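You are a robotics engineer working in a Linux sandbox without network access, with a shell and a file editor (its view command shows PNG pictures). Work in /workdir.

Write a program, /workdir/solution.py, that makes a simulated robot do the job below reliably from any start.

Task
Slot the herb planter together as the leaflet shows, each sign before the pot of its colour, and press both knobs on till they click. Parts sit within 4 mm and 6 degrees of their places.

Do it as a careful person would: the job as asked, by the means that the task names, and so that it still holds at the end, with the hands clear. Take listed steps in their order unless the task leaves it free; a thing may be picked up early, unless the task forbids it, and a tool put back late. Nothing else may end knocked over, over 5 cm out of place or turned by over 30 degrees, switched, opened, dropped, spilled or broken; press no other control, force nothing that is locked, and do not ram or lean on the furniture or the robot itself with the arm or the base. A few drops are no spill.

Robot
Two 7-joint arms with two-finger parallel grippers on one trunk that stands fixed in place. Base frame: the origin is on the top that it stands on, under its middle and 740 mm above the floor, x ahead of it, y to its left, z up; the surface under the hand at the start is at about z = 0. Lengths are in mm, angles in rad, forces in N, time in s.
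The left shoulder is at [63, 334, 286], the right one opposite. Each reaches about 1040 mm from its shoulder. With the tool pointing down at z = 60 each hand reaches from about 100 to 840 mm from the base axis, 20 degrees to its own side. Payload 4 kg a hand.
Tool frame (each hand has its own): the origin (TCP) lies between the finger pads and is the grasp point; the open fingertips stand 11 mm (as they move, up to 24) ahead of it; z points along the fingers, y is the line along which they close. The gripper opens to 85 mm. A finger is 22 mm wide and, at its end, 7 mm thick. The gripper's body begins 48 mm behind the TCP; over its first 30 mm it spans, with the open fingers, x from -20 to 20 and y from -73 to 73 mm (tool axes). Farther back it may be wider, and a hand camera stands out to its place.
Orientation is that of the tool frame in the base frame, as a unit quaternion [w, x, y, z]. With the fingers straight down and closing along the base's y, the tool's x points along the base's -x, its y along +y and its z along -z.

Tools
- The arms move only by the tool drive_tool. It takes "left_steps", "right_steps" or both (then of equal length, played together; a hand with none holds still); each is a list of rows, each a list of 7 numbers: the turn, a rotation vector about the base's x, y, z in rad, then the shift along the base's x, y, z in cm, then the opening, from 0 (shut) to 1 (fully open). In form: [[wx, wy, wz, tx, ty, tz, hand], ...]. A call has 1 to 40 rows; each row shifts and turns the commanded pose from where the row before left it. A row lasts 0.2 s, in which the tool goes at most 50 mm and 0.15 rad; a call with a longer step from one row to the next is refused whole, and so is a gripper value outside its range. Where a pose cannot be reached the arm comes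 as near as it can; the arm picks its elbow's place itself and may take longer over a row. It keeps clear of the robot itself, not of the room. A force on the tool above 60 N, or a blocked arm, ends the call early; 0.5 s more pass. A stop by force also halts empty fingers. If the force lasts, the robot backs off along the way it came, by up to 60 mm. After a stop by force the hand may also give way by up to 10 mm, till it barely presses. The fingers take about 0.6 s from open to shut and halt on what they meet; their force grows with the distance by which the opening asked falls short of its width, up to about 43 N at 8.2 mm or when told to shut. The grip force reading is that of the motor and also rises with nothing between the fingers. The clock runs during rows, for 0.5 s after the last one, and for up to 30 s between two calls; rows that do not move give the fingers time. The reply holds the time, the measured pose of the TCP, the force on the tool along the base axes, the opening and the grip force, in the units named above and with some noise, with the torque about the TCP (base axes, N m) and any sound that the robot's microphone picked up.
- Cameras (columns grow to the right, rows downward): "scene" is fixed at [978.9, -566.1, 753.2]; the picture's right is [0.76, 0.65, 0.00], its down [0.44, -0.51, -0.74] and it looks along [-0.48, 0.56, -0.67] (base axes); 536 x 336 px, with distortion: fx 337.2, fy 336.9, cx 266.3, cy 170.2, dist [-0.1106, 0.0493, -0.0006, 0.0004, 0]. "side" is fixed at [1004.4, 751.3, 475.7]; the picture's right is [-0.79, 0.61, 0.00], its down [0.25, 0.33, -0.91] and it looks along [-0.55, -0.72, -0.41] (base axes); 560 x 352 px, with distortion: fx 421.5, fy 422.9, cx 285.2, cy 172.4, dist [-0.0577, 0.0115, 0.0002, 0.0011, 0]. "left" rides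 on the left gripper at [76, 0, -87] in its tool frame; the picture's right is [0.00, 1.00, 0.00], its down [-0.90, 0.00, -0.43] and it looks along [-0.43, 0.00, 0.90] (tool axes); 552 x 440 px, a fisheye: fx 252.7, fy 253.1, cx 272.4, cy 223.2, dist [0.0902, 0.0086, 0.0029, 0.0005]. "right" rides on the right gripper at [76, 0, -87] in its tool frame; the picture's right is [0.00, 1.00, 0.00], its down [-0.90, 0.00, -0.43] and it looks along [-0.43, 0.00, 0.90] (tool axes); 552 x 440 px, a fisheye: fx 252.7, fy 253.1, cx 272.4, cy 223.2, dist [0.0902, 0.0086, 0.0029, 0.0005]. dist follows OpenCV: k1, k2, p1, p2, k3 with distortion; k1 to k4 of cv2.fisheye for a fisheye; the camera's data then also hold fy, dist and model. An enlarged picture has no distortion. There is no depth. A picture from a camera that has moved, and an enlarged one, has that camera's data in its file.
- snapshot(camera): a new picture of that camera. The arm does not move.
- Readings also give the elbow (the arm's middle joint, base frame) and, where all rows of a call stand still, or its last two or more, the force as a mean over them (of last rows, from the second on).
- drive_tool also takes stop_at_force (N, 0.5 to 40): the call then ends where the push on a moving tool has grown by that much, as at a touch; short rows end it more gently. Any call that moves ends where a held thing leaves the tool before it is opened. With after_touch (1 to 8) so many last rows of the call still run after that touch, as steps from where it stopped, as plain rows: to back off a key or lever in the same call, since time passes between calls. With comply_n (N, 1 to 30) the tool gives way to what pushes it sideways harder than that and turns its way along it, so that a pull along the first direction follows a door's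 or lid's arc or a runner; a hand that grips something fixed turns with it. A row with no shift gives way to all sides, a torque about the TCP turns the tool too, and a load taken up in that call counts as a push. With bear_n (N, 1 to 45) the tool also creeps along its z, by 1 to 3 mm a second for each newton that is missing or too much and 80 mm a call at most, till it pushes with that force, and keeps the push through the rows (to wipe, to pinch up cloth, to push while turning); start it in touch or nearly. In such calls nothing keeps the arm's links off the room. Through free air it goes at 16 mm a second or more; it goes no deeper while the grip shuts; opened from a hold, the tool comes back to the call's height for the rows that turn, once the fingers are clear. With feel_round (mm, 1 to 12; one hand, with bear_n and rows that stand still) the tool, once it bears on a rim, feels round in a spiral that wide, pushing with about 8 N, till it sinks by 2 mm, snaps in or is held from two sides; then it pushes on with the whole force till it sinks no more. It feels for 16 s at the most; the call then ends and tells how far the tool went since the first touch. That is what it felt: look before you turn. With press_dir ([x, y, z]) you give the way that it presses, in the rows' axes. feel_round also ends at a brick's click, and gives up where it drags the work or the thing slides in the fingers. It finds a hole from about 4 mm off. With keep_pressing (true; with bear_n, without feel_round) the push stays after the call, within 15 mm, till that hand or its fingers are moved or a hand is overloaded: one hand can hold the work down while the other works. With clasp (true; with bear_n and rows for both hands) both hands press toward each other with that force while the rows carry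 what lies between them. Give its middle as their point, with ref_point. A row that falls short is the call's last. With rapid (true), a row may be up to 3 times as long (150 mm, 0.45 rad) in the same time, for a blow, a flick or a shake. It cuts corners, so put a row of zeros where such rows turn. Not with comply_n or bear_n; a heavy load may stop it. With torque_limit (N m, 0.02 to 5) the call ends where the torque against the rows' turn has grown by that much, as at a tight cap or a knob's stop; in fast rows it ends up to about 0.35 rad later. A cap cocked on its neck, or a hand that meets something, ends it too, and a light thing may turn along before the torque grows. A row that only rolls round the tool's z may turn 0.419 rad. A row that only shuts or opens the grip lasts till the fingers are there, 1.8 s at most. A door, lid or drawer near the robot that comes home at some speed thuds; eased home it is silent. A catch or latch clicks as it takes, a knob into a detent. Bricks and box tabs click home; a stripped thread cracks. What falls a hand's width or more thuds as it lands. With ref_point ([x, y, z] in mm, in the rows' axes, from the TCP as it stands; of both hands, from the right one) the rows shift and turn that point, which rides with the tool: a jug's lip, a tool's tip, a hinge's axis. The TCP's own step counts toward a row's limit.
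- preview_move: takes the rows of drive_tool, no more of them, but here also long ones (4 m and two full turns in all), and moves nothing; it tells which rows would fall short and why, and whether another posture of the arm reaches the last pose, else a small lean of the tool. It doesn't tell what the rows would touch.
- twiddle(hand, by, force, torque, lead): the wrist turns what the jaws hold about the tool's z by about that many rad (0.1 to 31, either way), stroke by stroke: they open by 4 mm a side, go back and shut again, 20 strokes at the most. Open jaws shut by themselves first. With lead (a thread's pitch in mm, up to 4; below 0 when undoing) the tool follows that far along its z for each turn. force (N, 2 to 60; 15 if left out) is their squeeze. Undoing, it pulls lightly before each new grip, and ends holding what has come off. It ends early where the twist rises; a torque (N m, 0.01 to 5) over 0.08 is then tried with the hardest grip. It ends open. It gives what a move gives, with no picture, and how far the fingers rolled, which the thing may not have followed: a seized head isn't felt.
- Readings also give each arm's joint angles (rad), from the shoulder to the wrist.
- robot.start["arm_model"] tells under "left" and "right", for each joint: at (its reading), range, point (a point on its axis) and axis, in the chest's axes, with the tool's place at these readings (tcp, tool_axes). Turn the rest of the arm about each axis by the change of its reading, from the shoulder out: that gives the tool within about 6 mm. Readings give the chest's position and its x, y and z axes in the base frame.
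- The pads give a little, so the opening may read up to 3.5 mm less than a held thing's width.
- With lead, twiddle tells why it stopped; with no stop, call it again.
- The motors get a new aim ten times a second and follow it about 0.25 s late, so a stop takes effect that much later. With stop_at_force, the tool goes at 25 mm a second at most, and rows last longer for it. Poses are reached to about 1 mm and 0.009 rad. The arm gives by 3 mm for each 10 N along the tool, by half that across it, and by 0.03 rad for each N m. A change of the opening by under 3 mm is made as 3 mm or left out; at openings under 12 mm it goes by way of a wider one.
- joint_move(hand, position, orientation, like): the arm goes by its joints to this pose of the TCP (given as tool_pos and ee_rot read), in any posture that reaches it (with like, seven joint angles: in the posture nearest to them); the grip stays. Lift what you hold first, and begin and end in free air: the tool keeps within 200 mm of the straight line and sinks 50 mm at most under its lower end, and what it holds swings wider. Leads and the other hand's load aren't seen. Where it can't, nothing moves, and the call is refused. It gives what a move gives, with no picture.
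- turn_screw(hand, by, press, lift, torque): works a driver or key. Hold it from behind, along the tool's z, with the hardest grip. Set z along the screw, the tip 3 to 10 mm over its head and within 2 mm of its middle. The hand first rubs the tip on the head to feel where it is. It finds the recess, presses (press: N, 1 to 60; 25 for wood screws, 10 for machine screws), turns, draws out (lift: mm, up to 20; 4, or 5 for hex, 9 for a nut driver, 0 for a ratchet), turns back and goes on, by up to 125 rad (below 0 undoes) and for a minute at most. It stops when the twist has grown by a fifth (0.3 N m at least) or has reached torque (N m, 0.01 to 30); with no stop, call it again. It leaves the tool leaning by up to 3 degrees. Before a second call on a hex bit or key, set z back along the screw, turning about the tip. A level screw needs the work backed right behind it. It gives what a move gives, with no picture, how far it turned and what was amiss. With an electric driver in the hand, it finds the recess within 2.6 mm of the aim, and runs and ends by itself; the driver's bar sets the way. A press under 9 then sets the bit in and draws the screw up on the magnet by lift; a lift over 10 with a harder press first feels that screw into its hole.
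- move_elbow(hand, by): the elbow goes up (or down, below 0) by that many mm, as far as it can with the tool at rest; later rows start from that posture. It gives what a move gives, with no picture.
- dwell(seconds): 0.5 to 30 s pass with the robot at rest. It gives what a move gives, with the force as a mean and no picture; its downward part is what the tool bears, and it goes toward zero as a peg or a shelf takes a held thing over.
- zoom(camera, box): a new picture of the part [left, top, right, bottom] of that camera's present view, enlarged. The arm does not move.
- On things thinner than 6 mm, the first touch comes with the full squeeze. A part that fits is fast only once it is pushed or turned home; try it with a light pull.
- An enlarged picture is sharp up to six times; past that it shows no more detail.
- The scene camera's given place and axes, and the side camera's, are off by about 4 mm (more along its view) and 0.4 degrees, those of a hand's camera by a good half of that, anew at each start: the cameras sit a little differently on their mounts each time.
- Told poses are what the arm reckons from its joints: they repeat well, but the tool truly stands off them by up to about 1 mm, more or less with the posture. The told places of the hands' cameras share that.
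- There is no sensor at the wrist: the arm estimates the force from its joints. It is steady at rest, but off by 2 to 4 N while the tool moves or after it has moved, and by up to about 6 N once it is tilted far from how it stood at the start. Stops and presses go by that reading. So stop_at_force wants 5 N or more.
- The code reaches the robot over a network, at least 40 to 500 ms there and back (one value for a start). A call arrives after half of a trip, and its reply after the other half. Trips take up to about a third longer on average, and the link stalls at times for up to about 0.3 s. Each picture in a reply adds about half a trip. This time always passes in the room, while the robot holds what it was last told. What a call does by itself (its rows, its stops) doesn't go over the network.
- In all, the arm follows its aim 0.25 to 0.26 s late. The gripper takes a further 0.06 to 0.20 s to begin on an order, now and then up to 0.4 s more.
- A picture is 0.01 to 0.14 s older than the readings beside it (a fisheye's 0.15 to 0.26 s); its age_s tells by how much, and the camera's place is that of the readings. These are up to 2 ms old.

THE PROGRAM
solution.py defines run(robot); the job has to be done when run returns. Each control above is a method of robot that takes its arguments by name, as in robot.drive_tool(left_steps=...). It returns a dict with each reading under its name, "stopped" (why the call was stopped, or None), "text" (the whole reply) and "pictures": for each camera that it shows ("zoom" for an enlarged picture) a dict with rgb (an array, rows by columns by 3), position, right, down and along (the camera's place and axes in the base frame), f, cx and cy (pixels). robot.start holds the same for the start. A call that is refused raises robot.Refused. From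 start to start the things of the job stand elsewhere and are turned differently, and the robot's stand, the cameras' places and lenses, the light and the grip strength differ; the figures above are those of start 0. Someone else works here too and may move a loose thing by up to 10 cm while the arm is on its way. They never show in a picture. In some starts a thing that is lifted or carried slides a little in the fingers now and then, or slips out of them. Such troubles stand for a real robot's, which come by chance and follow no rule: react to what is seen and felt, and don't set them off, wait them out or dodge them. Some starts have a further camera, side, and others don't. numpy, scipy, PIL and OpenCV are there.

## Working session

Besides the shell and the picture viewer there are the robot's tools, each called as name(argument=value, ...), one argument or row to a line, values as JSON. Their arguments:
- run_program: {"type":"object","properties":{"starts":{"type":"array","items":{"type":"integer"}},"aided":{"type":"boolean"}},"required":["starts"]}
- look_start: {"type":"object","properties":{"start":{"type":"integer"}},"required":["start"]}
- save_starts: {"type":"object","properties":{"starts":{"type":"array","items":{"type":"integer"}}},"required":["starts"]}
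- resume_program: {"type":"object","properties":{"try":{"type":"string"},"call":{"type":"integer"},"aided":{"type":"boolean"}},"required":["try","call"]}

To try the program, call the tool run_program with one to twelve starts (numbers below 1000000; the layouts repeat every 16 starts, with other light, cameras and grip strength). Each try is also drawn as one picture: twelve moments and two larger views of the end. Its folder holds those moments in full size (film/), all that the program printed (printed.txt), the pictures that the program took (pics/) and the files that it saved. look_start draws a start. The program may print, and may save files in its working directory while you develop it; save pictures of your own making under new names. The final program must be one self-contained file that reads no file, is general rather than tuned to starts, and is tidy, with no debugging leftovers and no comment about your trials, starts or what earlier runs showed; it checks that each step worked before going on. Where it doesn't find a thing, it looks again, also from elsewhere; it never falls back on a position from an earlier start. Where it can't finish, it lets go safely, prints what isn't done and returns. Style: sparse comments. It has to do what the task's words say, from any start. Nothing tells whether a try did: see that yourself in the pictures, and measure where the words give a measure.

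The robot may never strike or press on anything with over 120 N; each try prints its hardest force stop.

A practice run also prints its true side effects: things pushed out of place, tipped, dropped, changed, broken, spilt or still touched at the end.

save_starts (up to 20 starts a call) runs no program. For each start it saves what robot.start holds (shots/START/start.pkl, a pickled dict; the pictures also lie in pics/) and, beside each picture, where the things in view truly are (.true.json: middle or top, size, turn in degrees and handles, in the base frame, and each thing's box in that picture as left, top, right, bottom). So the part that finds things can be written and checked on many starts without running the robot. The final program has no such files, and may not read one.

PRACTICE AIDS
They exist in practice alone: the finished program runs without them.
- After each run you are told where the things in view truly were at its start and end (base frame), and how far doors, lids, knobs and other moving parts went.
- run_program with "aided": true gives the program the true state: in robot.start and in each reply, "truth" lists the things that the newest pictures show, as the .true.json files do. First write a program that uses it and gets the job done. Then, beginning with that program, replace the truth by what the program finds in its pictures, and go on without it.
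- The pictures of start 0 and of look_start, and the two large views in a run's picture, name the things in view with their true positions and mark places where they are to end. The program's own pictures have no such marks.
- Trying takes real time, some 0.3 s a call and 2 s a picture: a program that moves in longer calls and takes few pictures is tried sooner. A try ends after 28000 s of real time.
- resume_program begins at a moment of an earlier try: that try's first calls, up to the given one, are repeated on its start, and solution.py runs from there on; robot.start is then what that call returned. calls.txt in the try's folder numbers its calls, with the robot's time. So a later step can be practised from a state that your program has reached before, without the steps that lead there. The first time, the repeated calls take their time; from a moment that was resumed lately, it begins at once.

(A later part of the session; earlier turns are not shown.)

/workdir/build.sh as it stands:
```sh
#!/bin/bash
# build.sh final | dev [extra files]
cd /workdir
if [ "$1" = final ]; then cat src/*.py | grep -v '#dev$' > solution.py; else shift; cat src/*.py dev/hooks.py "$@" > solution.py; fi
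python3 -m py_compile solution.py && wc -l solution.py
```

```bash
cd /workdir && cat src/f_job.py; cat dev/drops.py; cat /tmp/cfg.py
```

```text
# ---------------------------------------------------------------- the job

NUDGES = ((0, 0), (0, 0), (0, 1), (0, -1), (1, 0), (-1, 0))


class Job(Bench):
    def __init__(self, robot):
        super().__init__(robot)
        self.cramped, self.setbacks, self.fumbles = set(), dict.fromkeys(self.order, 0), 0

    def planner(self, part):
        variety = 0.3 * max(0, self.setbacks[part] - 2)
        return Planner(self.rig, part, self.known(), self.floor.T @ part.seat, variety)

    def standoff(self, part, grasp, gap):
        """The tool pose from which the fingertips have that far to go to the part."""
        points = apply(inv(grasp.tool), part.shape.points)
        nearest = points[norm(points[:, :2]) < 45, 2].min()
        return part.T @ grasp.tool @ shift(z=nearest - reach(grasp.opening) - gap)

    def plan_grasp(self, part, hands):
        for grasp in self.planner(part).ways_to_take(hands):
            self.park(other(grasp.hand))
            way = self.route(grasp.hand, self.standoff(part, grasp, 30))
            if self.rig.can_follow(grasp.hand, way + [part.T @ grasp.tool]):
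                note("  grasp", grasp.hand, round(grasp.cost, 2), grasp.width, grasp.opening, "tip", apply(grasp.tool, (0, 0, reach(grasp.width))), "z", grasp.tool[:3, 2], "yaw", np.degrees(yaw_of(part.T @ grasp.tool)).round())  #dev
                return grasp
        return None if hands is HANDS else self.plan_grasp(part, HANDS)

    def close_on(self, part, grasp):
        """Comes along the fingers and pinches the part; gives the grasp as it came out."""
        rig, hand, goal = self.rig, grasp.hand, part.T @ grasp.tool
        rig.move(hand, self.standoff(part, grasp, 8), speed=100)
        if not rig.creep(hand, goal, 8):
            note("  touched", (inv(goal) @ rig.tool(hand))[:3, 3], rig.force(hand))  #dev
            if norm((rig.tool(hand) - goal)[:3, 3]) > 4:
                raise Trouble(f"the fingers met something on their way to the {part.name}")
            rig.move(hand, rig.tool(hand) @ shift(z=reach(grasp.opening) - reach(grasp.width) - 0.5))
        rig.grip(hand, 0)
        note("  grip", rig.opening(hand), rig.force(hand))  #dev
        if abs(rig.opening(hand) + 1 - grasp.width) > 3.5 or rig.opening(hand) < 1.5:
            rig.grip(hand, grasp.opening)
            raise Trouble(f"the fingers did not get the {part.name}")
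        return grasp._replace(tool=grasp.tool @ shift(*(inv(goal) @ rig.tool(hand))[:3, 3] * (X + Z)))

    def pick(self, part):
        hands = HANDS
        for _ in range(4):
            grasp, planned, place = self.plan_grasp(part, hands), part.T, part.middle
            if grasp is None:
                if part in self.cramped:
                    self.drag(part)
                self.cramped.add(part)
                raise Trouble(f"the {part.name} lay where the fingers could not take it")
            hands = [grasp.hand]
            self.rig.jaws[grasp.hand] = grasp.opening
            self.travel(grasp.hand, self.standoff(part, grasp, 30))
            if not (self.confirm(part) or self.seek(part, place, heading(planned))):
                part.T = planned
                self.lose(part)
                raise Trouble(f"the {part.name} is not where it was")
            if part.shape.gap(part.T, planned) < 2.5:
                break
            if norm(part.middle - place) > 12:
                self.unpack(part)
                raise Trouble(f"the {part.name} has moved")
        self.grasp, self.held, self.fumbles = self.close_on(part, grasp), part, 0
        self.unpack(part)
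        self.rig.move(grasp.hand, shift(z=35) @ self.rig.aim[grasp.hand], speed=45)
        self.check_hold()
        self.refit_held(self.look(part.points, 25))

    def drag(self, part):
        rig = self.rig
        for hand, touch, way in islice(self.planner(part).drags(), 6):
            self.park(other(hand))
            rig.jaws[hand], above = 0, shift(z=20) @ touch
            if rig.can_follow(hand, self.route(hand, above) + [touch, way @ touch]):
                note("  drag", hand, touch[:3, 3], way[:3, 3])  #dev
                self.travel(hand, above)
                rig.creep(hand, shift(z=-9) @ touch, 7)
                rig.drive(hand, [shift(z=-4) @ rig.aim[hand]] * 2)
                start = rig.tool(hand)
                rig.creep(hand, way @ rig.aim[hand], 16)
                note("  dragged", (rig.tool(hand) - start)[:3, 3], rig.force(hand))  #dev
                part.T = shift(*(rig.tool(hand) - start)[:2, 3]) @ part.T
                return rig.move(hand, shift(z=40) @ rig.aim[hand], speed=60)

    def let_go(self, opening, way, distance):
        hand = self.grasp.hand
        self.follow_hand()
        self.held = None
        self.rig.grip(hand, opening)
        self.rig.move(hand, shift(*way * distance) @ self.rig.aim[hand], speed=80, slack=25)

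    def line_up(self, target):
        """Brings the leading points of the held part over their places, as closely as the arm can."""
        rig, hand, tips = self.rig, self.grasp.hand, self.mates(self.held)[0]
        goal = target @ self.grasp.tool
        for attempt in range(6):
            self.follow_hand()
            miss = apply(self.held.T, tips) - apply(target, tips)
            if norm(miss[:, :2]).max() < 0.55:
                break
            if attempt:
                goal = pose(goal[:3, :3], rig.aim[hand][:3, 3] - 0.6 * miss.mean(0))
            rig.move(hand, goal)
        self.follow_hand()
        note("  lined up", attempt, norm((apply(self.held.T, tips) - apply(target, tips))[:, :2]))  #dev

    def insert(self, part):
        rig, hand = self.rig, self.grasp.hand
        self.travel(hand, shift(z=35) @ self.mouth(part) @ self.grasp.tool)
        self.check_hold()
        self.gauge()
        for attempt, nudge in enumerate(NUDGES):
            rig.move(hand, shift(z=4) @ self.mouth(part) @ self.grasp.tool, speed=70)
            self.gauge()
            self.line_up(self.mouth(part) @ shift(*nudge, 3))
            seat, top = self.floor.T @ part.seat, rig.aim[hand]
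            early = self.planner(part).release_height((seat @ self.grasp.tool)[None], self.grasp.width, True)[0]
            early = min(early, FREE_FALL[part.kind] + 3)
            way = part.T[2, 3] - seat[2, 3] - (early or -3.5)
            free = rig.creep(hand, shift(z=-way) @ top, 15 if attempt else 10, speed=15 + way / 10)
            self.check_hold()
            if free and rig.force(hand)[2] < 4:
                self.refit_held(self.look(part.points, 25))
            short = part.T[2, 3] - seat[2, 3] - early
            note("  in", free, "early", round(early, 1), "short", round(short, 1), "tilt", round(angle(part.T[:3, 2], Z), 1), rig.force(hand))  #dev
            if short < (4 if part.kind == "knob" else 2.5) and norm((part.T - seat)[:2, 3]) < 4:
                return self.let_go(self.grasp.width + SPARE_OPENINGS[-1], Z, part.shape.hi[2] / 3 + 35)
            rig.move(hand, top, speed=40)
        raise Trouble(f"the {part.name} does not go in")

    def check_hold(self):
        self.follow_hand()
        if self.held and self.rig.opening(self.grasp.hand) < 1.5:
            raise Trouble(f"the {self.held.name} slipped out of the fingers")

    def hand_over(self, part, planner, taker):
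        rig, giver = self.rig, self.grasp
        for meeting in islice(planner.meetings(giver, taker), 12):
            giving, taking = meeting @ giver.tool, meeting @ taker.tool
            if (rig.can_follow(giver.hand, self.route(giver.hand, giving) + [giving @ DRAW_BACK])
                    and rig.can_follow(taker.hand, self.route(taker.hand, taking @ DRAW_BACK) + [taking])):
                break
        else:
            return False
        self.travel(giver.hand, giving)
        rig.jaws[taker.hand] = taker.opening
        self.travel(taker.hand, taking @ DRAW_BACK)
        rig.move(taker.hand, self.standoff(part, taker, 35))
        self.check_hold()
        self.refit_held(self.look(part.points, 25))
        self.grasp = self.close_on(part, taker)
        rig.grip(giver.hand, giver.opening)
        rig.move(giver.hand, rig.aim[giver.hand] @ DRAW_BACK, speed=100, slack=50)
        self.park(giver.hand)
        self.check_hold()
        return True

    def prospect(self, part, T):
        """What it would cost to take a part from a pose straight to its seat."""
        twin = copy(part)
        twin.T = T
        grasps = Planner(self.rig, twin, self.known([part]), self.floor.T @ part.seat).grasps(HANDS, count=1)
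        return grasps[0].cost if grasps else 50 + RANDOM.random()

    def set_down(self, part):
        rig, hand, tool = self.rig, self.grasp.hand, self.grasp.tool
        places = (place for _, poses in self.planner(part).set_downs([self.grasp])
                  for place in sorted(poses, key=lambda T: self.prospect(part, T) + rig.effort(hand, T @ tool)))
        for place in places:
            above = shift(z=15) @ place @ tool
            if rig.can_follow(hand, self.route(hand, above) + [place @ tool]):
                self.travel(hand, above)
                break
        self.lower_and_let_go()

    def lower_and_let_go(self):
        hand = self.grasp.hand
        self.follow_hand()
        self.rig.creep(hand, shift(z=-4 - self.held.points[:, 2].min()) @ self.rig.aim[hand], 8)
        self.let_go(self.grasp.opening, -self.rig.aim[hand][:3, 2], 70)

    def use_hold(self, part):
        """Seats the held part if its grasp allows; else gets a better one. Tells whether it was put in."""
        planner, hand = self.planner(part), self.grasp.hand
        self.park(other(hand))
        for grasp in planner.seatings(self.grasp)[:6]:
            over = shift(z=35) @ self.mouth(part) @ grasp.tool
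            if self.rig.can_follow(hand, [over, planner.seats[0] @ grasp.tool]):
                self.grasp = grasp
                self.insert(part)
                return True
        if not any(self.hand_over(part, planner, taker) for _, taker in islice(planner.handovers([self.grasp]), 3)):
            self.set_down(part)
        return False

    def press(self, knob):
        """Pushes on a knob with the shut fingertips, harder and harder, till it clicks."""
        rig, top = self.rig, apply(knob.T, (0, 0, knob.shape.hi[2]))
        ways = [(hand, downward(top + reach(0) * Z, yaw)) for hand in HANDS for yaw in range(-90, 91, 30)]
        hand, touch = min(ways, key=lambda way: rig.effort(way[0], way[1]) + norm((rig.aim[way[0]] - way[1])[:3, 3]) / 900)
        self.park(other(hand))
        rig.jaws[hand] = 0
        self.travel(hand, shift(z=12) @ touch)
        rig.move(hand, shift(z=2) @ touch, speed=30)
        for _ in range(18):
            note("  press", (rig.tool(hand) - touch)[:3, 3], (rig.aim[hand] - touch)[:3, 3], rig.force(hand), rig.sounds[-1])  #dev
            if self.clicked() or rig.force(hand)[2] > 50:
                break
            drift = (rig.tool(hand) - touch)[:2, 3]
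            if not rig.drive(hand, [shift(*-0.7 * drift, -3) @ rig.aim[hand]] * 2):
                break
        rig.move(hand, touch, shift(z=40) @ touch, speed=50)

    def clicked(self):
        return any("snap" in sound or "click" in sound for sound in self.rig.sounds)

    def attempt(self, part):
        """Does the next thing that a part needs; tells whether it is in place now."""
        if part.T is None:
            self.find_loose(part, self.kits[0][0].T @ part.stored)
        if part is not self.held and not self.at_seat(part):
            self.pick(part)
        if self.held:
            self.rig.sounds.clear()
            if not self.use_hold(part):
                return False
        self.refit_planter(self.look(np.vstack([thing.points for thing in self.built + [part]])), part)
        if not self.is_seated(part):
            raise Trouble(f"the {part.name} does not sit in its place")
        if part.kind == "knob":
            self.press(part)
            if not self.clicked():
                raise Trouble("the knob has not clicked")
        return True

    def recover(self):
        rig = self.rig
        rig.call("dwell", seconds=1.5)
        self.follow_hand()
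        if self.held and rig.opening(self.grasp.hand) < 1.5:
            self.lose(self.held)
        for hand in HANDS:
            if rig.tool(hand)[2, 3] < 260:
                way = Z if self.holds(hand) else -rig.tool(hand)[:3, 2]
                rig.drive(hand, rig.path(hand, [shift(*50 * way) @ rig.aim[hand]], 60))
        if self.held:
            self.follow_hand()
            self.refit_held(self.look(self.held.points, 60))
        self.review()

    def assemble(self):
        """Goes through the leaflet's steps; within a step, a part that gives trouble waits for the others."""
        setbacks, troubled = self.setbacks, False
        while pending := [part for part in self.order if part not in self.built]:
            step = [part for part in pending if part.kind == pending[0].kind]
            part = self.held or min(step, key=lambda p: (p in self.cramped, setbacks[p] // 3))
            if setbacks[part] >= 15:
                raise Missing(f"the {part.name} could not be put in")
            note("==", part.name, self.rig.state["t"], troubled)  #dev
            try:
                if troubled:
                    self.recover()
                    troubled = False
                elif self.held and (part not in step or self.fumbles > 2):
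                    self.set_down(part)
                elif self.attempt(part):
                    self.built.append(part)
                else:
                    setbacks[part] += 1
            except Trouble as trouble:
                print(f"{part.name}: {trouble}")
                setbacks[part], self.fumbles, troubled = setbacks[part] + 1, self.fumbles + 1, True

    def prepare(self):
        for _ in range(3):
            try:
                return self.survey()
            except Trouble as trouble:
                print(f"survey: {trouble}")
        raise Missing("the table could not be surveyed")

    def stand_clear(self):
        for step in [self.lower_and_let_go] * bool(self.held) + [lambda h=hand: self.park(h) for hand in HANDS]:
            try:
                step()
            except Trouble as trouble:
                print(trouble)


def run(robot):
    job = Job(robot)
    try:
        job.prepare()
        job.assemble()
    except Missing as reason:
        print(f"Stopping: {reason}")
    finally:
        job.stand_clear()
    undone = [part.name for part in job.order if part not in job.built or not job.stays(part)]
    print("Not done: " + ", ".join(undone) if undone else "The planter is assembled and both knobs have clicked.")
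# practice only: opens my own fingers during a carry, to exercise the recovery code
_pick,_drive=Job.pick,Rig.drive
_D={'armed':None,'done':set(),'rng':None}
def pick(self,part):
    if _D['rng'] is None:
        _D['rng']=np.random.default_rng(int(abs(self.rig.robot.start['left_tool_pos'][0])*10)+SALT);_D['job']=self
    i=self.order.index(part);_D['armed']=None
    if i not in _D['done'] and _D['rng'].random()<CHANCE[part.kind]:
        _D['armed']=[_D['rng'].choice([_D['rng'].uniform(15,60),_D['rng'].uniform(60,260)]),0]
    _D['done'].add(i)
    return _pick(self,part)
def drive(self,hand,poses,**o):
    a=_D['armed']
    if a and _D['job'].holds(hand) and not o:
        d=a[1]+np.cumsum([norm((q-p)[:3,3]) for p,q in zip([self.aim[hand],*poses],poses)]);a[1]=d[-1]
        if d[-1]>a[0]:
            k=int(np.argmax(d>a[0]));_D['armed']=None
            _drive(self,hand,poses[:k+1]);self.grip(hand,self.opening(hand)+8);self.call('dwell',seconds=0.6);self.grip(hand,0)
            print('TEST DROP',_D['job'].held.name,round(d[k]),self.tool(hand)[:3,3].round(),'opening',self.opening(hand))
            self.state=dict(self.state,stopped='test drop');self.aim[hand]=self.tool(hand);return False
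    return _drive(self,hand,poses,**o)
Job.pick,Rig.drive=pick,drive
SALT=2
CHANCE=dict(panel=.3,rail=.35,deck=.3,pot=.2,sign=.35,bar=.4,knob=.4)
NOSIDE=2
```

```bash
cd /workdir && cat dev/o.sh; ls -d runs/020_* | head -3; grep -n "knob" runs/020_*229*/printed.txt | cut -c1-170 | head -40
```

```text
#!/bin/bash
# o.sh RUN.START FROM TO : short log between two call numbers
r=${1%.*}; s=${1#*.}
awk -v a=$2 -v b=$3 '$1>=a && $1<=b' /workdir/runs/$(printf %03d $r)_start$s/out.txt | grep -v "choose" | grep -vE "(confirm .*|review) 0\.[5-9]" | sed 's/ cpu [0-9]*$//; s/  */ /g' | cut -c1-150
runs/020_start17
runs/020_start20
runs/020_start200
1:knob: the knob does not sit in its place
2:The planter is assembled and both knobs have clicked.
```

```bash
cd /workdir && grep -n "knob\|review" runs/020_start229/out.txt | grep -v choose | cut -c1-160 | head -40
```

```text
270:570 == knob 538.5 False
272:578   [95] loose knob 0.75 err [-1.31 -0.37  0.19] yaw 0.0 tilt 17.8/17 cpu 106
274:581   [96] confirm knob 0.83 err [-1.36 -0.31  1.1 ] yaw 0.0 tilt 17.2/17 cpu 107
277:586   [97] confirm knob 0.74 err [-0.94 -0.67  0.64] yaw 0.0 tilt 16.2/17 cpu 108
280:593   [98] held knob 0.66 err [-1.6  -0.44 -0.74] yaw 0.0 tilt 17.0/17 cpu 108
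282:600   [99] held knob 0.69 err [-0.43 -0.02  0.17] yaw 0.0 tilt 0.3/0 cpu 109
284:600   [100] gauge knob [0.71 0.85 0.85 0.37 0.2  0.11] err [-0.26 -0.12  0.54] yaw 0.0 tilt 0.7/0 cpu 111
286:606   [101] held knob 0.75 err [-0.69 -0.87 -0.57] yaw 0.0 tilt 0.9/0 cpu 112
288:606   [102] gauge knob [0.72 0.86 0.89 0.35 0.22 0.29] err [-0.74 -0.83 -0.58] yaw 0.0 tilt 1.4/0 cpu 114
293:618   [103] seated knob [  0.52   1.31  -1.67   0.96 -12.57  -8.82   0.  ] err [-0.9  -0.03 -1.43] yaw 0.0 tilt 15.3/0 cpu 116
294:618 PRINT knob: the knob does not sit in its place
295:618 == knob 586.9 True
296:626   [104] review 0.68 err [ 0.15 -0.3  -0.94] yaw 0.5 tilt 0.5/0 cpu 118
297:630   [105] review 0.68  cpu 118
298:634   [106] review 0.75  cpu 119
316:670   [115] confirm knob 0.76 err [-0.19 -0.55 -1.04] yaw 0.0 tilt 0.4/0 cpu 126
317:670 == knob 598.7 False
320:678   [116] seated knob [ 0.83  0.07  0.01 -0.18 -0.23 -0.37 -0.  ] err [-0.18 -0.41 -1.61] yaw 0.0 tilt 0.4/0 cpu 128
328:687 == knob 629.9 False
330:693   [117] loose knob 0.54 err [-0.59 -0.66 -0.53] yaw 0.0 tilt 19.9/19 cpu 131
332:696   [118] confirm knob 0.67 err [-1.16 -0.35 -0.44] yaw 0.0 tilt 18.8/19 cpu 132
336:703   [119] confirm knob 0.56 err [-0.4  -0.4   0.07] yaw 0.0 tilt 18.5/19 cpu 135
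339:710   [120] held knob 0.64 err [-0.71 -0.6   0.06] yaw 0.0 tilt 17.1/19 cpu 135
341:719   [121] held knob 0.74 err [-0.27 -0.24  0.2 ] yaw 0.0 tilt 1.6/2 cpu 136
343:719   [122] gauge knob [0.7  0.8  0.76 0.   0.3  0.39] err [ 0.02 -0.33  0.73] yaw 0.0 tilt 2.3/2 cpu 138
345:725   [123] held knob 0.75 err [-0.23 -0.92  0.42] yaw 0.0 tilt 0.2/1 cpu 139
347:725   [124] gauge knob [0.71 0.89 0.88 0.   0.28 0.31] err [ 0.07 -1.01  0.98] yaw 0.0 tilt 0.6/1 cpu 141
352:735   [125] seated knob [ 0.81 -0.35  0.27  1.54  0.49  0.18  0.  ] err [-0.44 -0.58 -0.28] yaw 0.0 tilt 0.6/0 cpu 142
375:780   [134] seated knob [ 0.8  -0.22  0.49 -0.19  0.15 -0.04 -0.  ] err [-0.49 -0.42 -1.11] yaw 0.0 tilt 0.2/0 cpu 150
377:783   [135] seated knob [ 0.94 -0.22  0.57  0.19 -0.09  0.06  0.  ] err [-0.82 -0.48 -0.62] yaw 0.0 tilt 0.1/0 cpu 150
378:783 PRINT The planter is assembled and both knobs have clicked.
379:783 {'drive_tool': (230, 680), 'joint_move': (2, 13), 'left': (150, 195), 'right': (128, 138), 'scene': (122, 84), 'side': (122, 87), 'preview_move': (28, 2
```

```bash
cd /workdir && cat > /tmp/cfg.py <<'E'
SALT=7
CHANCE=dict(panel=.25,rail=.25,deck=.25,pot=.17,sign=.25,bar=.3,knob=.3)
NOSIDE=2
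E
./build.sh dev dev/drops.py /tmp/cfg.py; grep -n "NOSIDE" dev/hooks.py; free -m | head -2
```

```text
1946 solution.py
24:        if 'NOSIDE' in globals() and int(r.start['left_tool_pos'][1]*10)%NOSIDE==0: s.start['pictures']={a:b for a,b in r.start['pictures'].items() if a!='side'}
               total        used        free      shared  buff/cache   available
Mem:            3984         384        3598          13         251        3600
```

run_program(
  starts=[201,202,203,204,205,206,207,210],
  aided=true,
)

```text
start 201: the program ran to its end; ended at 1155 s after 1384 calls; force stops 0; side effects: none; picture: runs/021_start201/film.png
truly, at the start (base frame, mm): planter floor middle [574.0, -7.0, 9.0], turned 72.0 degrees; end panel middle [494.0, 365.0, 81.0], turned 90.0 degrees; side rail middle [481.0, -304.0, 24.0], turned 84.0 degrees; end panel middle [494.0, 413.0, 81.0], turned 90.0 degrees; side rail middle [443.0, -300.0, 24.0], turned 84.0 degrees; planter deck middle [616.0, -318.0, 23.0], turned 84.0 degrees; handle bar middle [524.0, -309.0, 25.0], turned 84.0 degrees; herb pot middle [472.0, 205.0, 37.0], turned 90.0 degrees; basil sign middle [638.0, 202.0, 33.0], turned 90.0 degrees; herb pot middle [471.0, 293.0, 37.0], turned 90.0 degrees; thyme sign middle [623.0, 274.0, 33.0], turned 90.0 degrees; herb pot middle [547.0, 249.0, 37.0], turned 90.0 degrees; sage sign middle [637.0, 346.0, 33.0], turned 90.0 degrees; locking knob middle [601.0, 399.0, 15.0], turned -9.0 degrees; locking knob middle [563.0, 459.0, 9.0], turned -99.0 degrees; planter leaflet middle [249.0, -50.0, 133.0], turned 75.0 degrees
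truly, at the end (base frame, mm): planter floor middle [574.0, -7.0, 9.0], turned 72.0 degrees; end panel middle [539.0, -112.0, 82.0], turned 72.0 degrees; side rail middle [535.0, 5.0, 42.0], turned 72.0 degrees; end panel middle [609.0, 97.0, 82.0], turned 72.0 degrees; side rail middle [613.0, -21.0, 42.0], turned 72.0 degrees; planter deck middle [573.0, -8.0, 63.0], turned 72.0 degrees; handle bar middle [574.0, -8.0, 143.0], turned 72.0 degrees; herb pot middle [546.0, -71.0, 49.0], turned 42.0 degrees; basil sign middle [582.0, -83.0, 63.0], turned 71.0 degrees; herb pot middle [568.0, -6.0, 49.0], turned 42.0 degrees; thyme sign middle [603.0, -17.0, 63.0], turned 72.0 degrees; herb pot middle [589.0, 58.0, 49.0], turned 15.0 degrees; sage sign middle [624.0, 47.0, 63.0], turned 71.0 degrees; locking knob middle [539.0, -112.0, 156.0], turned -12.0 degrees; locking knob middle [609.0, 97.0, 156.0], turned -157.0 degrees; pot board middle [560.0, 303.0, 14.0], turned 90.0 degrees
TEST DROP rail 52 [ 443. -303.   92.] opening 0.0
rail: test drop
TEST DROP deck 69 [ 603. -338.   97.] opening 0.0
deck: test drop
TEST DROP purple pot 190 [569. 156. 229.] opening 0.0
purple pot: test drop
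TEST DROP green sign 254 [614.  78. 252.] opening 0.0
green sign: test drop
TEST DROP purple sign 123 [635. 287. 149.] opening 0.0
purple sign: test drop
TEST DROP bar 105 [ 527. -286.  138.] opening 0.0
bar: test drop
knob: the knob does not sit in its place
TEST DROP knob 137 [573. 376. 112.] opening 0.0
knob: test drop
The planter is assembled and both knobs have clicked.
real 1833 s cpu 277 s

start 202: the program ran to its end; ended at 847 s after 816 calls; force stops 0; side effects: none; picture: runs/021_start202/film.png
truly, at the start (base frame, mm): planter floor middle [513.0, 37.0, 9.0], turned 92.0 degrees; end panel middle [434.0, 377.0, 81.0], turned 90.0 degrees; side rail middle [449.0, -262.0, 24.0], turned 88.0 degrees; end panel middle [434.0, 425.0, 81.0], turned 90.0 degrees; side rail middle [411.0, -261.0, 24.0], turned 88.0 degrees; planter deck middle [584.0, -266.0, 23.0], turned 88.0 degrees; handle bar middle [492.0, -263.0, 25.0], turned 88.0 degrees; herb pot middle [410.0, 217.0, 37.0], turned 90.0 degrees; basil sign middle [576.0, 213.0, 33.0], turned 90.0 degrees; herb pot middle [410.0, 305.0, 37.0], turned 90.0 degrees; thyme sign middle [562.0, 285.0, 33.0], turned 90.0 degrees; herb pot middle [486.0, 261.0, 37.0], turned 90.0 degrees; sage sign middle [576.0, 357.0, 33.0], turned 90.0 degrees; locking knob middle [437.0, 461.0, 11.0], turned -8.0 degrees; locking knob middle [608.0, 433.0, 15.0], turned 31.0 degrees; planter leaflet middle [181.0, 65.0, 133.0], turned 90.0 degrees
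truly, at the end (base frame, mm): planter floor middle [512.0, 37.0, 9.0], turned 92.0 degrees; end panel middle [516.0, -73.0, 82.0], turned 92.0 degrees; side rail middle [472.0, 36.0, 42.0], turned 92.0 degrees; end panel middle [509.0, 147.0, 82.0], turned 92.0 degrees; side rail middle [554.0, 38.0, 42.0], turned 92.0 degrees; planter deck middle [513.0, 37.0, 63.0], turned 92.0 degrees; handle bar middle [513.0, 37.0, 143.0], turned 92.0 degrees; herb pot middle [510.0, -31.0, 49.0], turned 46.0 degrees; basil sign middle [546.0, -29.0, 63.0], turned 92.0 degrees; herb pot middle [508.0, 37.0, 49.0], turned 62.0 degrees; thyme sign middle [544.0, 38.0, 63.0], turned 92.0 degrees; herb pot middle [506.0, 105.0, 49.0], turned 47.0 degrees; sage sign middle [542.0, 106.0, 63.0], turned 92.0 degrees; locking knob middle [509.0, 147.0, 156.0], turned -113.0 degrees; locking knob middle [516.0, -73.0, 156.0], turned -4.0 degrees; pot board middle [500.0, 315.0, 14.0], turned 90.0 degrees
TEST DROP deck 26 [ 575. -299.   61.] opening 0.0
deck: test drop
The planter is assembled and both knobs have clicked.
real 1344 s cpu 168 s

start 203: the program ran to its end; ended at 905 s after 996 calls; force stops 0; side effects: none; picture: runs/021_start203/film.png
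truly, at the start (base frame, mm): planter floor middle [511.0, 37.0, 9.0], turned 89.0 degrees; end panel middle [434.0, 377.0, 81.0], turned 90.0 degrees; side rail middle [442.0, -297.0, 24.0], turned 86.0 degrees; end panel middle [434.0, 425.0, 81.0], turned 90.0 degrees; side rail middle [405.0, -294.0, 24.0], turned 86.0 degrees; planter deck middle [577.0, -305.0, 23.0], turned 86.0 degrees; handle bar middle [485.0, -299.0, 25.0], turned 86.0 degrees; herb pot middle [410.0, 217.0, 37.0], turned 90.0 degrees; basil sign middle [576.0, 213.0, 33.0], turned 90.0 degrees; herb pot middle [410.0, 305.0, 37.0], turned 90.0 degrees; thyme sign middle [562.0, 285.0, 33.0], turned 90.0 degrees; herb pot middle [486.0, 261.0, 37.0], turned 90.0 degrees; sage sign middle [576.0, 357.0, 33.0], turned 90.0 degrees; locking knob middle [591.0, 456.0, 12.0], turned 84.0 degrees; locking knob middle [652.0, 437.0, 9.0], turned -147.0 degrees; planter leaflet middle [229.0, 2.0, 133.0], turned 97.0 degrees
truly, at the end (base frame, mm): planter floor middle [511.0, 37.0, 9.0], turned 89.0 degrees; end panel middle [509.0, -73.0, 82.0], turned 89.0 degrees; side rail middle [470.0, 38.0, 42.0], turned -91.0 degrees; end panel middle [513.0, 147.0, 82.0], turned 89.0 degrees; side rail middle [552.0, 37.0, 42.0], turned 89.0 degrees; planter deck middle [511.0, 37.0, 63.0], turned 89.0 degrees; handle bar middle [511.0, 38.0, 143.0], turned 89.0 degrees; herb pot middle [504.0, -31.0, 49.0], turned 59.0 degrees; basil sign middle [541.0, -31.0, 63.0], turned 89.0 degrees; herb pot middle [505.0, 37.0, 49.0], turned 59.0 degrees; thyme sign middle [542.0, 36.0, 63.0], turned 89.0 degrees; herb pot middle [506.0, 105.0, 49.0], turned 44.0 degrees; sage sign middle [543.0, 104.0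, 63.0], turned 89.0 degrees; locking knob middle [513.0, 147.0, 156.0], turned -46.0 degrees; locking knob middle [509.0, -73.0, 156.0], turned 178.0 degrees; pot board middle [500.0, 315.0, 14.0], turned 90.0 degrees
TEST DROP panel 35 [432. 377. 172.] opening 6.1
panel: test drop
TEST DROP rail 56 [ 441. -297.   95.] opening 0.0
rail: test drop
rail: stopped in row 7 (left hand): the held thing left the tool; the commanded pose is now the measured one
TEST DROP green sign 32 [580. 212.  93.] opening 0.0
green sign: test drop
TEST DROP bar 182 [ 487. -225.  198.] opening 0.0
bar: test drop
bar: stopped in row 7 (right hand): the held thing left the tool; the commanded pose is now the measured one
The planter is assembled and both knobs have clicked.
real 1424 s cpu 193 s

start 204: the program ran to its end; ended at 1154 s after 849 calls; force stops 0; side effects: none; picture: runs/021_start204/film.png
truly, at the start (base frame, mm): planter floor middle [413.0, 30.0, 9.0], turned 93.0 degrees; end panel middle [384.0, 383.0, 81.0], turned 86.0 degrees; side rail middle [381.0, -257.0, 24.0], turned 89.0 degrees; end panel middle [387.0, 431.0, 81.0], turned 86.0 degrees; side rail middle [343.0, -256.0, 24.0], turned 89.0 degrees; planter deck middle [516.0, -259.0, 23.0], turned 89.0 degrees; handle bar middle [424.0, -257.0, 25.0], turned 89.0 degrees; herb pot middle [349.0, 225.0, 37.0], turned 86.0 degrees; basil sign middle [515.0, 210.0, 33.0], turned 86.0 degrees; herb pot middle [355.0, 313.0, 37.0], turned 86.0 degrees; thyme sign middle [506.0, 283.0, 33.0], turned 86.0 degrees; herb pot middle [428.0, 264.0, 37.0], turned 86.0 degrees; sage sign middle [524.0, 353.0, 33.0], turned 86.0 degrees; locking knob middle [549.0, 430.0, 15.0], turned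 14.0 degrees; locking knob middle [466.0, 376.0, 15.0], turned 162.0 degrees; planter leaflet middle [174.0, -46.0, 133.0], turned 91.0 degrees
truly, at the end (base frame, mm): planter floor middle [412.0, 30.0, 9.0], turned 93.0 degrees; end panel middle [419.0, -80.0, 82.0], turned 93.0 degrees; side rail middle [371.0, 27.0, 42.0], turned 93.0 degrees; end panel middle [406.0, 139.0, 82.0], turned 93.0 degrees; side rail middle [453.0, 32.0, 42.0], turned 93.0 degrees; planter deck middle [412.0, 30.0, 63.0], turned 93.0 degrees; handle bar middle [412.0, 29.0, 143.0], turned 93.0 degrees; herb pot middle [411.0, -38.0, 49.0], turned 50.0 degrees; basil sign middle [447.0, -36.0, 63.0], turned 93.0 degrees; herb pot middle [407.0, 30.0, 49.0], turned 37.0 degrees; thyme sign middle [444.0, 32.0, 63.0], turned 93.0 degrees; herb pot middle [402.0, 98.0, 49.0], turned 34.0 degrees; sage sign middle [439.0, 99.0, 63.0], turned 94.0 degrees; locking knob middle [406.0, 139.0, 156.0], turned -59.0 degrees; locking knob middle [419.0, -80.0, 156.0], turned 119.0 degrees; pot board middle [445.0, 317.0, 14.0], turned 86.0 degrees
TEST DROP deck 57 [ 509. -295.   92.] opening 0.0
deck: test drop
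TEST DROP orange pot 199 [374. 204. 228.] opening 0.0
orange pot: test drop
orange sign: stopped in row 10 (left hand): the held thing left the tool; the commanded pose is now the measured one
TEST DROP bar 232 [ 420. -176.  219.] opening 0.0
bar: test drop
The planter is assembled and both knobs have clicked.
real 1628 s cpu 179 s

start 205: the program ran to its end; ended at 805 s after 728 calls; force stops 0; side effects: none; picture: runs/021_start205/film.png
truly, at the start (base frame, mm): planter floor middle [565.0, 30.0, 9.0], turned 93.0 degrees; end panel middle [426.0, 388.0, 81.0], turned 89.0 degrees; side rail middle [431.0, -272.0, 24.0], turned 88.0 degrees; end panel middle [427.0, 436.0, 81.0], turned 89.0 degrees; side rail middle [393.0, -271.0, 24.0], turned 88.0 degrees; planter deck middle [567.0, -276.0, 23.0], turned 88.0 degrees; handle bar middle [474.0, -273.0, 25.0], turned 88.0 degrees; herb pot middle [401.0, 228.0, 37.0], turned 89.0 degrees; basil sign middle [567.0, 222.0, 33.0], turned 89.0 degrees; herb pot middle [401.0, 316.0, 37.0], turned 89.0 degrees; thyme sign middle [553.0, 294.0, 33.0], turned 89.0 degrees; herb pot middle [477.0, 271.0, 37.0], turned 89.0 degrees; sage sign middle [568.0, 366.0, 33.0], turned 89.0 degrees; locking knob middle [552.0, 435.0, 15.0], turned -133.0 degrees; locking knob middle [640.0, 458.0, 9.0], turned -26.0 degrees; pot board middle [492.0, 325.0, 14.0], turned 89.0 degrees
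truly, at the end (base frame, mm): planter floor middle [565.0, 30.0, 9.0], turned 93.0 degrees; end panel middle [571.0, -80.0, 82.0], turned 93.0 degrees; side rail middle [525.0, 28.0, 42.0], turned 93.0 degrees; end panel middle [559.0, 140.0, 82.0], turned 93.0 degrees; side rail middle [606.0, 32.0, 42.0], turned 93.0 degrees; planter deck middle [566.0, 30.0, 63.0], turned 93.0 degrees; handle bar middle [565.0, 29.0, 143.0], turned 93.0 degrees; herb pot middle [563.0, -38.0, 49.0], turned 48.0 degrees; basil sign middle [600.0, -36.0, 63.0], turned 93.0 degrees; herb pot middle [560.0, 30.0, 49.0], turned 63.0 degrees; thyme sign middle [597.0, 32.0, 63.0], turned 93.0 degrees; herb pot middle [556.0, 98.0, 49.0], turned 48.0 degrees; sage sign middle [593.0, 100.0, 63.0], turned 93.0 degrees; locking knob middle [559.0, 140.0, 156.0], turned -151.0 degrees; locking knob middle [571.0, -80.0, 156.0], turned -116.0 degrees; pot board middle [491.0, 325.0, 14.0], turned 89.0 degrees
TEST DROP panel 60 [428. 435. 181.] opening 0.0
panel: test drop
TEST DROP purple sign 32 [574. 366.  92.] opening 0.0
purple sign: test drop
The planter is assembled and both knobs have clicked.
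real 1242 s cpu 148 s

start 206: the program ran to its end; ended at 1379 s after 1308 calls; force stops 0; side effects: none; picture: runs/021_start206/film.png
truly, at the start (base frame, mm): planter floor middle [495.0, 16.0, 9.0], turned 119.0 degrees; end panel middle [440.0, 379.0, 81.0], turned 91.0 degrees; side rail middle [444.0, -281.0, 24.0], turned 84.0 degrees; end panel middle [440.0, 427.0, 81.0], turned 91.0 degrees; side rail middle [407.0, -277.0, 24.0], turned 84.0 degrees; planter deck middle [579.0, -294.0, 23.0], turned 84.0 degrees; handle bar middle [487.0, -285.0, 25.0], turned 84.0 degrees; herb pot middle [418.0, 218.0, 37.0], turned 91.0 degrees; basil sign middle [584.0, 216.0, 33.0], turned 91.0 degrees; herb pot middle [417.0, 306.0, 37.0], turned 91.0 degrees; thyme sign middle [569.0, 288.0, 33.0], turned 91.0 degrees; herb pot middle [494.0, 263.0, 37.0], turned 91.0 degrees; sage sign middle [583.0, 360.0, 33.0], turned 91.0 degrees; locking knob middle [632.0, 456.0, 12.0], turned -37.0 degrees; locking knob middle [536.0, 393.0, 15.0], turned -138.0 degrees; pot board middle [507.0, 317.0, 14.0], turned 91.0 degrees
truly, at the end (base frame, mm): planter floor middle [495.0, 16.0, 9.0], turned 119.0 degrees; end panel middle [549.0, -80.0, 82.0], turned 119.0 degrees; side rail middle [459.0, -4.0, 42.0], turned 119.0 degrees; end panel middle [442.0, 112.0, 82.0], turned 119.0 degrees; side rail middle [531.0, 36.0, 42.0], turned 119.0 degrees; planter deck middle [496.0, 16.0, 63.0], turned 119.0 degrees; handle bar middle [495.0, 16.0, 143.0], turned 119.0 degrees; herb pot middle [524.0, -47.0, 49.0], turned 74.0 degrees; basil sign middle [556.0, -29.0, 63.0], turned 119.0 degrees; herb pot middle [490.0, 12.0, 49.0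], turned -148.0 degrees; thyme sign middle [523.0, 31.0, 63.0], turned 119.0 degrees; herb pot middle [458.0, 72.0, 49.0], turned -107.0 degrees; sage sign middle [490.0, 91.0, 63.0], turned 119.0 degrees; locking knob middle [442.0, 112.0, 156.0], turned -138.0 degrees; locking knob middle [549.0, -80.0, 156.0], turned -105.0 degrees; pot board middle [507.0, 318.0, 14.0], turned 91.0 degrees
rail: the rail does not sit in its place
TEST DROP orange pot 255 [455. 156. 260.] opening 0.0
orange pot: test drop
TEST DROP purple pot 62 [491. 250. 128.] opening 0.0
purple pot: test drop
TEST DROP purple sign 38 [584. 361.  99.] opening 0.0
purple sign: test drop
purple sign: the purple sign is not where it was
purple sign: the purple sign is not where it was
purple sign: the purple sign is not where it was
purple sign: the purple sign is not where it was
purple sign: the purple sign is not where it was
knob: the knob has moved
The planter is assembled and both knobs have clicked.
real 2093 s cpu 376 s

start 207: the program ran to its end; ended at 944 s after 866 calls; force stops 0; side effects: none; picture: runs/021_start207/film.png
truly, at the start (base frame, mm): planter floor middle [492.0, 5.0, 9.0], turned 96.0 degrees; end panel middle [484.0, 377.0, 81.0], turned 92.0 degrees; side rail middle [503.0, -292.0, 24.0], turned 93.0 degrees; end panel middle [482.0, 425.0, 81.0], turned 92.0 degrees; side rail middle [465.0, -294.0, 24.0], turned 93.0 degrees; planter deck middle [638.0, -284.0, 23.0], turned 93.0 degrees; handle bar middle [546.0, -289.0, 25.0], turned 93.0 degrees; herb pot middle [467.0, 216.0, 37.0], turned 92.0 degrees; basil sign middle [633.0, 219.0, 33.0], turned 92.0 degrees; herb pot middle [463.0, 304.0, 37.0], turned 92.0 degrees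; thyme sign middle [616.0, 291.0, 33.0], turned 92.0 degrees; herb pot middle [541.0, 263.0, 37.0], turned 92.0 degrees; sage sign middle [627.0, 363.0, 33.0], turned 92.0 degrees; locking knob middle [652.0, 391.0, 15.0], turned -173.0 degrees; locking knob middle [652.0, 452.0, 15.0], turned -129.0 degrees; pot board middle [552.0, 318.0, 14.0], turned 92.0 degrees
truly, at the end (base frame, mm): planter floor middle [492.0, 5.0, 9.0], turned 96.0 degrees; end panel middle [504.0, -105.0, 82.0], turned 96.0 degrees; side rail middle [451.0, 1.0, 42.0], turned 96.0 degrees; end panel middle [481.0, 114.0, 82.0], turned 96.0 degrees; side rail middle [533.0, 9.0, 42.0], turned 96.0 degrees; planter deck middle [493.0, 4.0, 63.0], turned 96.0 degrees; handle bar middle [492.0, 5.0, 143.0], turned 96.0 degrees; herb pot middle [493.0, -64.0, 49.0], turned 95.0 degrees; basil sign middle [530.0, -60.0, 63.0], turned 96.0 degrees; herb pot middle [486.0, 3.0, 49.0], turned 35.0 degrees; thyme sign middle [524.0, 7.0, 63.0], turned 96.0 degrees; herb pot middle [479.0, 71.0, 49.0], turned 95.0 degrees; sage sign middle [516.0, 75.0, 63.0], turned 96.0 degrees; locking knob middle [504.0, -104.0, 156.0], turned 153.0 degrees; locking knob middle [481.0, 114.0, 156.0], turned -170.0 degrees; pot board middle [552.0, 318.0, 14.0], turned 92.0 degrees
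TEST DROP panel 47 [484. 377. 186.] opening 0.0
panel: test drop
TEST DROP green pot 178 [473. 161. 239.] opening 0.0
green pot: test drop
TEST DROP purple pot 206 [510. 165. 242.] opening 0.0
purple pot: test drop
knob: the knob has moved
The planter is assembled and both knobs have clicked.
real 1457 s cpu 205 s

start 210: the program ran to its end; ended at 918 s after 899 calls; force stops 0; side effects: none; picture: runs/021_start210/film.png
truly, at the start (base frame, mm): planter floor middle [501.0, 40.0, 9.0], turned 80.0 degrees; end panel middle [480.0, 388.0, 81.0], turned 91.0 degrees; side rail middle [500.0, -266.0, 24.0], turned 91.0 degrees; end panel middle [479.0, 436.0, 81.0], turned 91.0 degrees; side rail middle [462.0, -266.0, 24.0], turned 91.0 degrees; planter deck middle [635.0, -263.0, 23.0], turned 91.0 degrees; handle bar middle [543.0, -265.0, 25.0], turned 91.0 degrees; herb pot middle [460.0, 228.0, 37.0], turned 91.0 degrees; basil sign middle [626.0, 228.0, 33.0], turned 91.0 degrees; herb pot middle [457.0, 316.0, 37.0], turned 91.0 degrees; thyme sign middle [610.0, 299.0, 33.0], turned 91.0 degrees; herb pot middle [535.0, 274.0, 37.0], turned 91.0 degrees; sage sign middle [622.0, 372.0, 33.0], turned 91.0 degrees; locking knob middle [573.0, 395.0, 15.0], turned 176.0 degrees; locking knob middle [650.0, 456.0, 15.0], turned 0.0 degrees; pot board middle [547.0, 328.0, 14.0], turned 91.0 degrees
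truly, at the end (base frame, mm): planter floor middle [501.0, 40.0, 9.0], turned 80.0 degrees; end panel middle [481.0, -69.0, 82.0], turned 80.0 degrees; side rail middle [461.0, 47.0, 42.0], turned 80.0 degrees; end panel middle [521.0, 148.0, 82.0], turned 80.0 degrees; side rail middle [541.0, 32.0, 42.0], turned 80.0 degrees; planter deck middle [502.0, 40.0, 63.0], turned 80.0 degrees; handle bar middle [501.0, 40.0, 143.0], turned 80.0 degrees; herb pot middle [483.0, -26.0, 49.0], turned 50.0 degrees; basil sign middle [520.0, -33.0, 63.0], turned 80.0 degrees; herb pot middle [495.0, 40.0, 49.0], turned 50.0 degrees; thyme sign middle [532.0, 34.0, 63.0], turned 80.0 degrees; herb pot middle [508.0, 107.0, 49.0], turned 35.0 degrees; sage sign middle [544.0, 101.0, 63.0], turned 80.0 degrees; locking knob middle [481.0, -69.0, 156.0], turned 131.0 degrees; locking knob middle [521.0, 147.0, 156.0], turned -54.0 degrees; pot board middle [547.0, 328.0, 14.0], turned 91.0 degrees
TEST DROP deck 86 [ 615. -263.  101.] opening 0.0
deck: test drop
TEST DROP green sign 26 [627. 227.  86.] opening 0.0
green sign: test drop
TEST DROP orange sign 127 [591. 235. 143.] opening 0.0
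orange sign: test drop
TEST DROP bar 60 [ 544. -262.   94.] opening 0.0
bar: test drop
TEST DROP knob 18 [651. 456.  49.] opening 0.0
knob: test drop
The planter is assembled and both knobs have clicked.
real 1418 s cpu 183 s
```

```bash
cd /workdir && grep -n "purple sign\|PRINT" runs/021_start206/out.txt | grep -v choose | sed 's/ cpu [0-9]*$//; s/  */ /g' | cut -c1-140 | head -90
```

```text
92:176 PRINT rail: the rail does not sit in its place
118:222 [43] confirm purple sign 0.75 err [-1.36 1.62 -0.1 ] yaw -0.2 tilt 0.2/0
198:365 PRINT TEST DROP orange pot 255 [455. 156. 260.] opening 0.0
199:365 PRINT orange pot: test drop
215:393 [79] confirm purple sign 0.78 err [-1.48 1.73 -0.2 ] yaw -0.2 tilt 0.2/0
285:516 PRINT TEST DROP purple pot 62 [491. 250. 128.] opening 0.0
286:516 PRINT purple pot: test drop
302:545 [115] confirm purple sign 0.76 err [-1.32 1.53 -0.1 ] yaw -0.2 tilt 0.1/0
373:665 == purple sign 758.1 False
376:669 [142] confirm purple sign 0.72 err [0.16 1.26 0.43] yaw -0.2 tilt 0.2/0
379:675 [143] held purple sign 0.77 err [-1.11 0.7 -0.27] yaw -0.4 tilt 0.5/1
380:680 PRINT TEST DROP purple sign 38 [584. 361. 99.] opening 0.0
381:680 PRINT purple sign: test drop
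382:680 == purple sign 779.7 True
401:717 [154] loose purple sign 0.47 err [ 0.85 9.13 -2.81] yaw 1.1 tilt 36.2/0
404:719 [155] confirm purple sign 0.47 err [ 0.68 9.6 -2.39] yaw 1.2 tilt 37.7/0
406:722 [156] loose purple sign 0.18 err [ 74.9 135.75 -46.17] yaw 87.1 tilt 58.6/0
409:725 [157] confirm purple sign 0.16 err [ 74.9 135.75 -46.17] yaw 87.1 tilt 58.6/0
411:727 [158] loose purple sign 0.21 err [146.43 10.24 -4.06] yaw 11.1 tilt 13.7/0
414:729 [159] confirm purple sign 0.61 err [146.79 7.86 -6.22] yaw 11.4 tilt 24.2/0
415:729 == purple sign 788.2 False
419:733 [160] confirm purple sign 0.22 err [146.79 7.86 -6.22] yaw 11.4 tilt 24.2/0
421:735 [161] loose purple sign 0.25 err [ 239.37 -120.58 -8.33] yaw 7.7 tilt 34.5/0
424:737 [162] confirm purple sign 0.26 err [ 239.37 -120.58 -8.33] yaw 7.7 tilt 34.5/0
425:737 PRINT purple sign: the purple sign is not where it was
426:737 == purple sign 824.4 True
445:773 [173] loose purple sign 0.29 err [147.3 3.2 -8.32] yaw 11.1 tilt 25.0/0
448:775 [174] confirm purple sign 0.59 err [147.9 1.56 -9.5 ] yaw 11.3 tilt 22.1/0
450:778 [175] loose purple sign 0.21 err [-131.6 -17.55 -10.21] yaw 75.6 tilt 62.3/0
453:780 [176] confirm purple sign 0.15 err [-131.6 -17.55 -10.21] yaw 75.6 tilt 62.3/0
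454:780 == purple sign 839.1 False
458:784 [177] confirm purple sign 0.19 err [147.9 1.56 -9.5 ] yaw 11.3 tilt 22.1/0
460:786 [178] loose purple sign 0.24 err [ 238.09 -116.35 -6.8 ] yaw 7.6 tilt 19.3/0
463:788 [179] confirm purple sign 0.26 err [ 238.09 -116.35 -6.8 ] yaw 7.6 tilt 19.3/0
464:788 PRINT purple sign: the purple sign is not where it was
465:788 == purple sign 867.3 True
484:824 [190] loose purple sign 0.27 err [145.82 9.65 -7.78] yaw 9.9 tilt 93.2/0
487:826 [191] confirm purple sign 0.3 err [145.82 9.65 -7.78] yaw 9.9 tilt 93.2/0
489:829 [192] loose purple sign 0.18 err [ 45.56 130.8 -42.7 ] yaw 65.8 tilt 53.0/0
492:832 [193] confirm purple sign 0.17 err [ 45.56 130.8 -42.7 ] yaw 65.8 tilt 53.0/0
494:834 [194] loose purple sign 0.25 err [146.45 7.99 -7.29] yaw 11.2 tilt 30.4/0
497:836 [195] confirm purple sign 0.63 err [146.58 7.45 -12.65] yaw 11.4 tilt 31.6/0
498:836 == purple sign 881.7 False
502:840 [196] confirm purple sign 0.18 err [146.58 7.45 -12.65] yaw 11.4 tilt 31.6/0
504:842 [197] loose purple sign 0.28 err [ 237.61 -105.34 -4.56] yaw 7.6 tilt 2.2/0
507:844 [198] confirm purple sign 0.29 err [ 237.61 -105.34 -4.56] yaw 7.6 tilt 2.2/0
508:844 PRINT purple sign: the purple sign is not where it was
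509:844 == purple sign 914.7 True
528:880 [209] loose purple sign 0.04 err [153.73 -62.82 -11.21] yaw -19.1 tilt 72.1/0
530:883 [210] loose purple sign 0.21 err [ 79.46 129.29 -41.33] yaw 61.4 tilt 127.3/0
533:886 [211] confirm purple sign 0.19 err [ 79.46 129.29 -41.33] yaw 61.4 tilt 127.3/0
535:888 [212] loose purple sign 0.26 err [147.07 4.81 -7.98] yaw 11.3 tilt 33.1/0
538:890 [213] confirm purple sign 0.58 err [147.21 5.25 -7.16] yaw 11.2 tilt 31.0/0
539:890 == purple sign 929.5 False
543:894 [214] confirm purple sign 0.21 err [147.21 5.25 -7.16] yaw 11.2 tilt 31.0/0
545:896 [215] loose purple sign 0.35 err [218.66 52.9 -0.78] yaw 5.7 tilt 96.4/0
548:898 [216] confirm purple sign 0.2 err [218.66 52.9 -0.78] yaw 5.7 tilt 96.4/0
549:898 PRINT purple sign: the purple sign is not where it was
550:898 == purple sign 961.2 True
569:934 [227] loose purple sign 0.2 err [136.8 121.91 -7.43] yaw 0.6 tilt 18.6/0
572:936 [228] confirm purple sign 0.17 err [136.8 121.91 -7.43] yaw 0.6 tilt 18.6/0
574:939 [229] loose purple sign 0.18 err [ 81.63 132.42 -43.5 ] yaw 59.8 tilt 53.0/0
577:942 [230] confirm purple sign 0.16 err [ 81.63 132.42 -43.5 ] yaw 59.8 tilt 53.0/0
579:944 [231] loose purple sign 0.23 err [146.84 6.4 -7.16] yaw 11.4 tilt 19.1/0
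582:946 [232] confirm purple sign 0.6 err [146.83 5.81 -10.32] yaw 11.4 tilt 33.0/0
583:946 == purple sign 975.5 False
587:950 [233] confirm purple sign 0.22 err [146.83 5.81 -10.32] yaw 11.4 tilt 33.0/0
589:952 [234] loose purple sign 0.28 err [234.24 -83.28 -7.74] yaw 7.5 tilt 25.1/0
592:954 [235] confirm purple sign 0.31 err [234.24 -83.28 -7.74] yaw 7.5 tilt 25.1/0
593:954 PRINT purple sign: the purple sign is not where it was
594:954 == purple sign 1008.9 True
613:990 [246] loose purple sign 0.57 err [153.04 -23.83 -3.73] yaw 11.5 tilt 22.2/0
616:992 [247] confirm purple sign 0.44 err [152.31 -21.09 -13.4 ] yaw 11.3 tilt 25.6/0
618:995 [248] loose purple sign 0.19 err [ 31.53 122.03 -36.27] yaw -85.0 tilt 118.1/0
621:998 [249] confirm purple sign 0.18 err [ 31.53 122.03 -36.27] yaw -85.0 tilt 118.1/0
623:1000 [250] loose purple sign 0.45 err [ 1.2 10.19 5.63] yaw 1.8 tilt 43.6/0
626:1002 [251] confirm purple sign 0.47 err [ 0.99 10.01 6.68] yaw 1.8 tilt 44.4/0
628:1005 [252] loose purple sign 0.18 err [20.19 75.42 -0.88] yaw 33.5 tilt 60.0/0
631:1008 [253] confirm purple sign 0.17 err [20.19 75.42 -0.88] yaw 33.5 tilt 60.0/0
633:1015 [254] loose purple sign 0.29 err [ 55.9 -68.81 -2.43] yaw 1.3 tilt 14.6/0
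636:1018 [255] confirm purple sign 0.11 err [ 55.9 -68.81 -2.43] yaw 1.3 tilt 14.6/0
638:1021 [256] loose purple sign 0.26 err [-6.39 2.5 -0.14] yaw 0.1 tilt 14.6/0
641:1024 [257] confirm purple sign 0.38 err [-6.39 2.5 -0.14] yaw 0.1 tilt 14.6/0
643:1027 [258] loose purple sign 0.3 err [-7.37 4.12 -5.14] yaw 2.1 tilt 14.7/0
646:1030 [259] confirm purple sign 0.4 err [-3.11 0.62 -1.07] yaw 0.4 tilt 13.0/0
648:1033 [260] loose purple sign 0.24 err [ 8.32 -14.26 56.07] yaw 0.1 tilt 5.9/0
651:1036 [261] confirm purple sign 0.31 err [ 8.32 -14.26 56.07] yaw 0.1 tilt 5.9/0
652:1036 == purple sign 1066.9 False
656:1043 [262] confirm purple sign 0.75 err [-0.78 1.33 -0.59] yaw -0.8 tilt 0.7/0
659:1048 [263] confirm purple sign 0.74 err [-0.3 0.46 0.1 ] yaw -0.3 tilt 0.2/0
```

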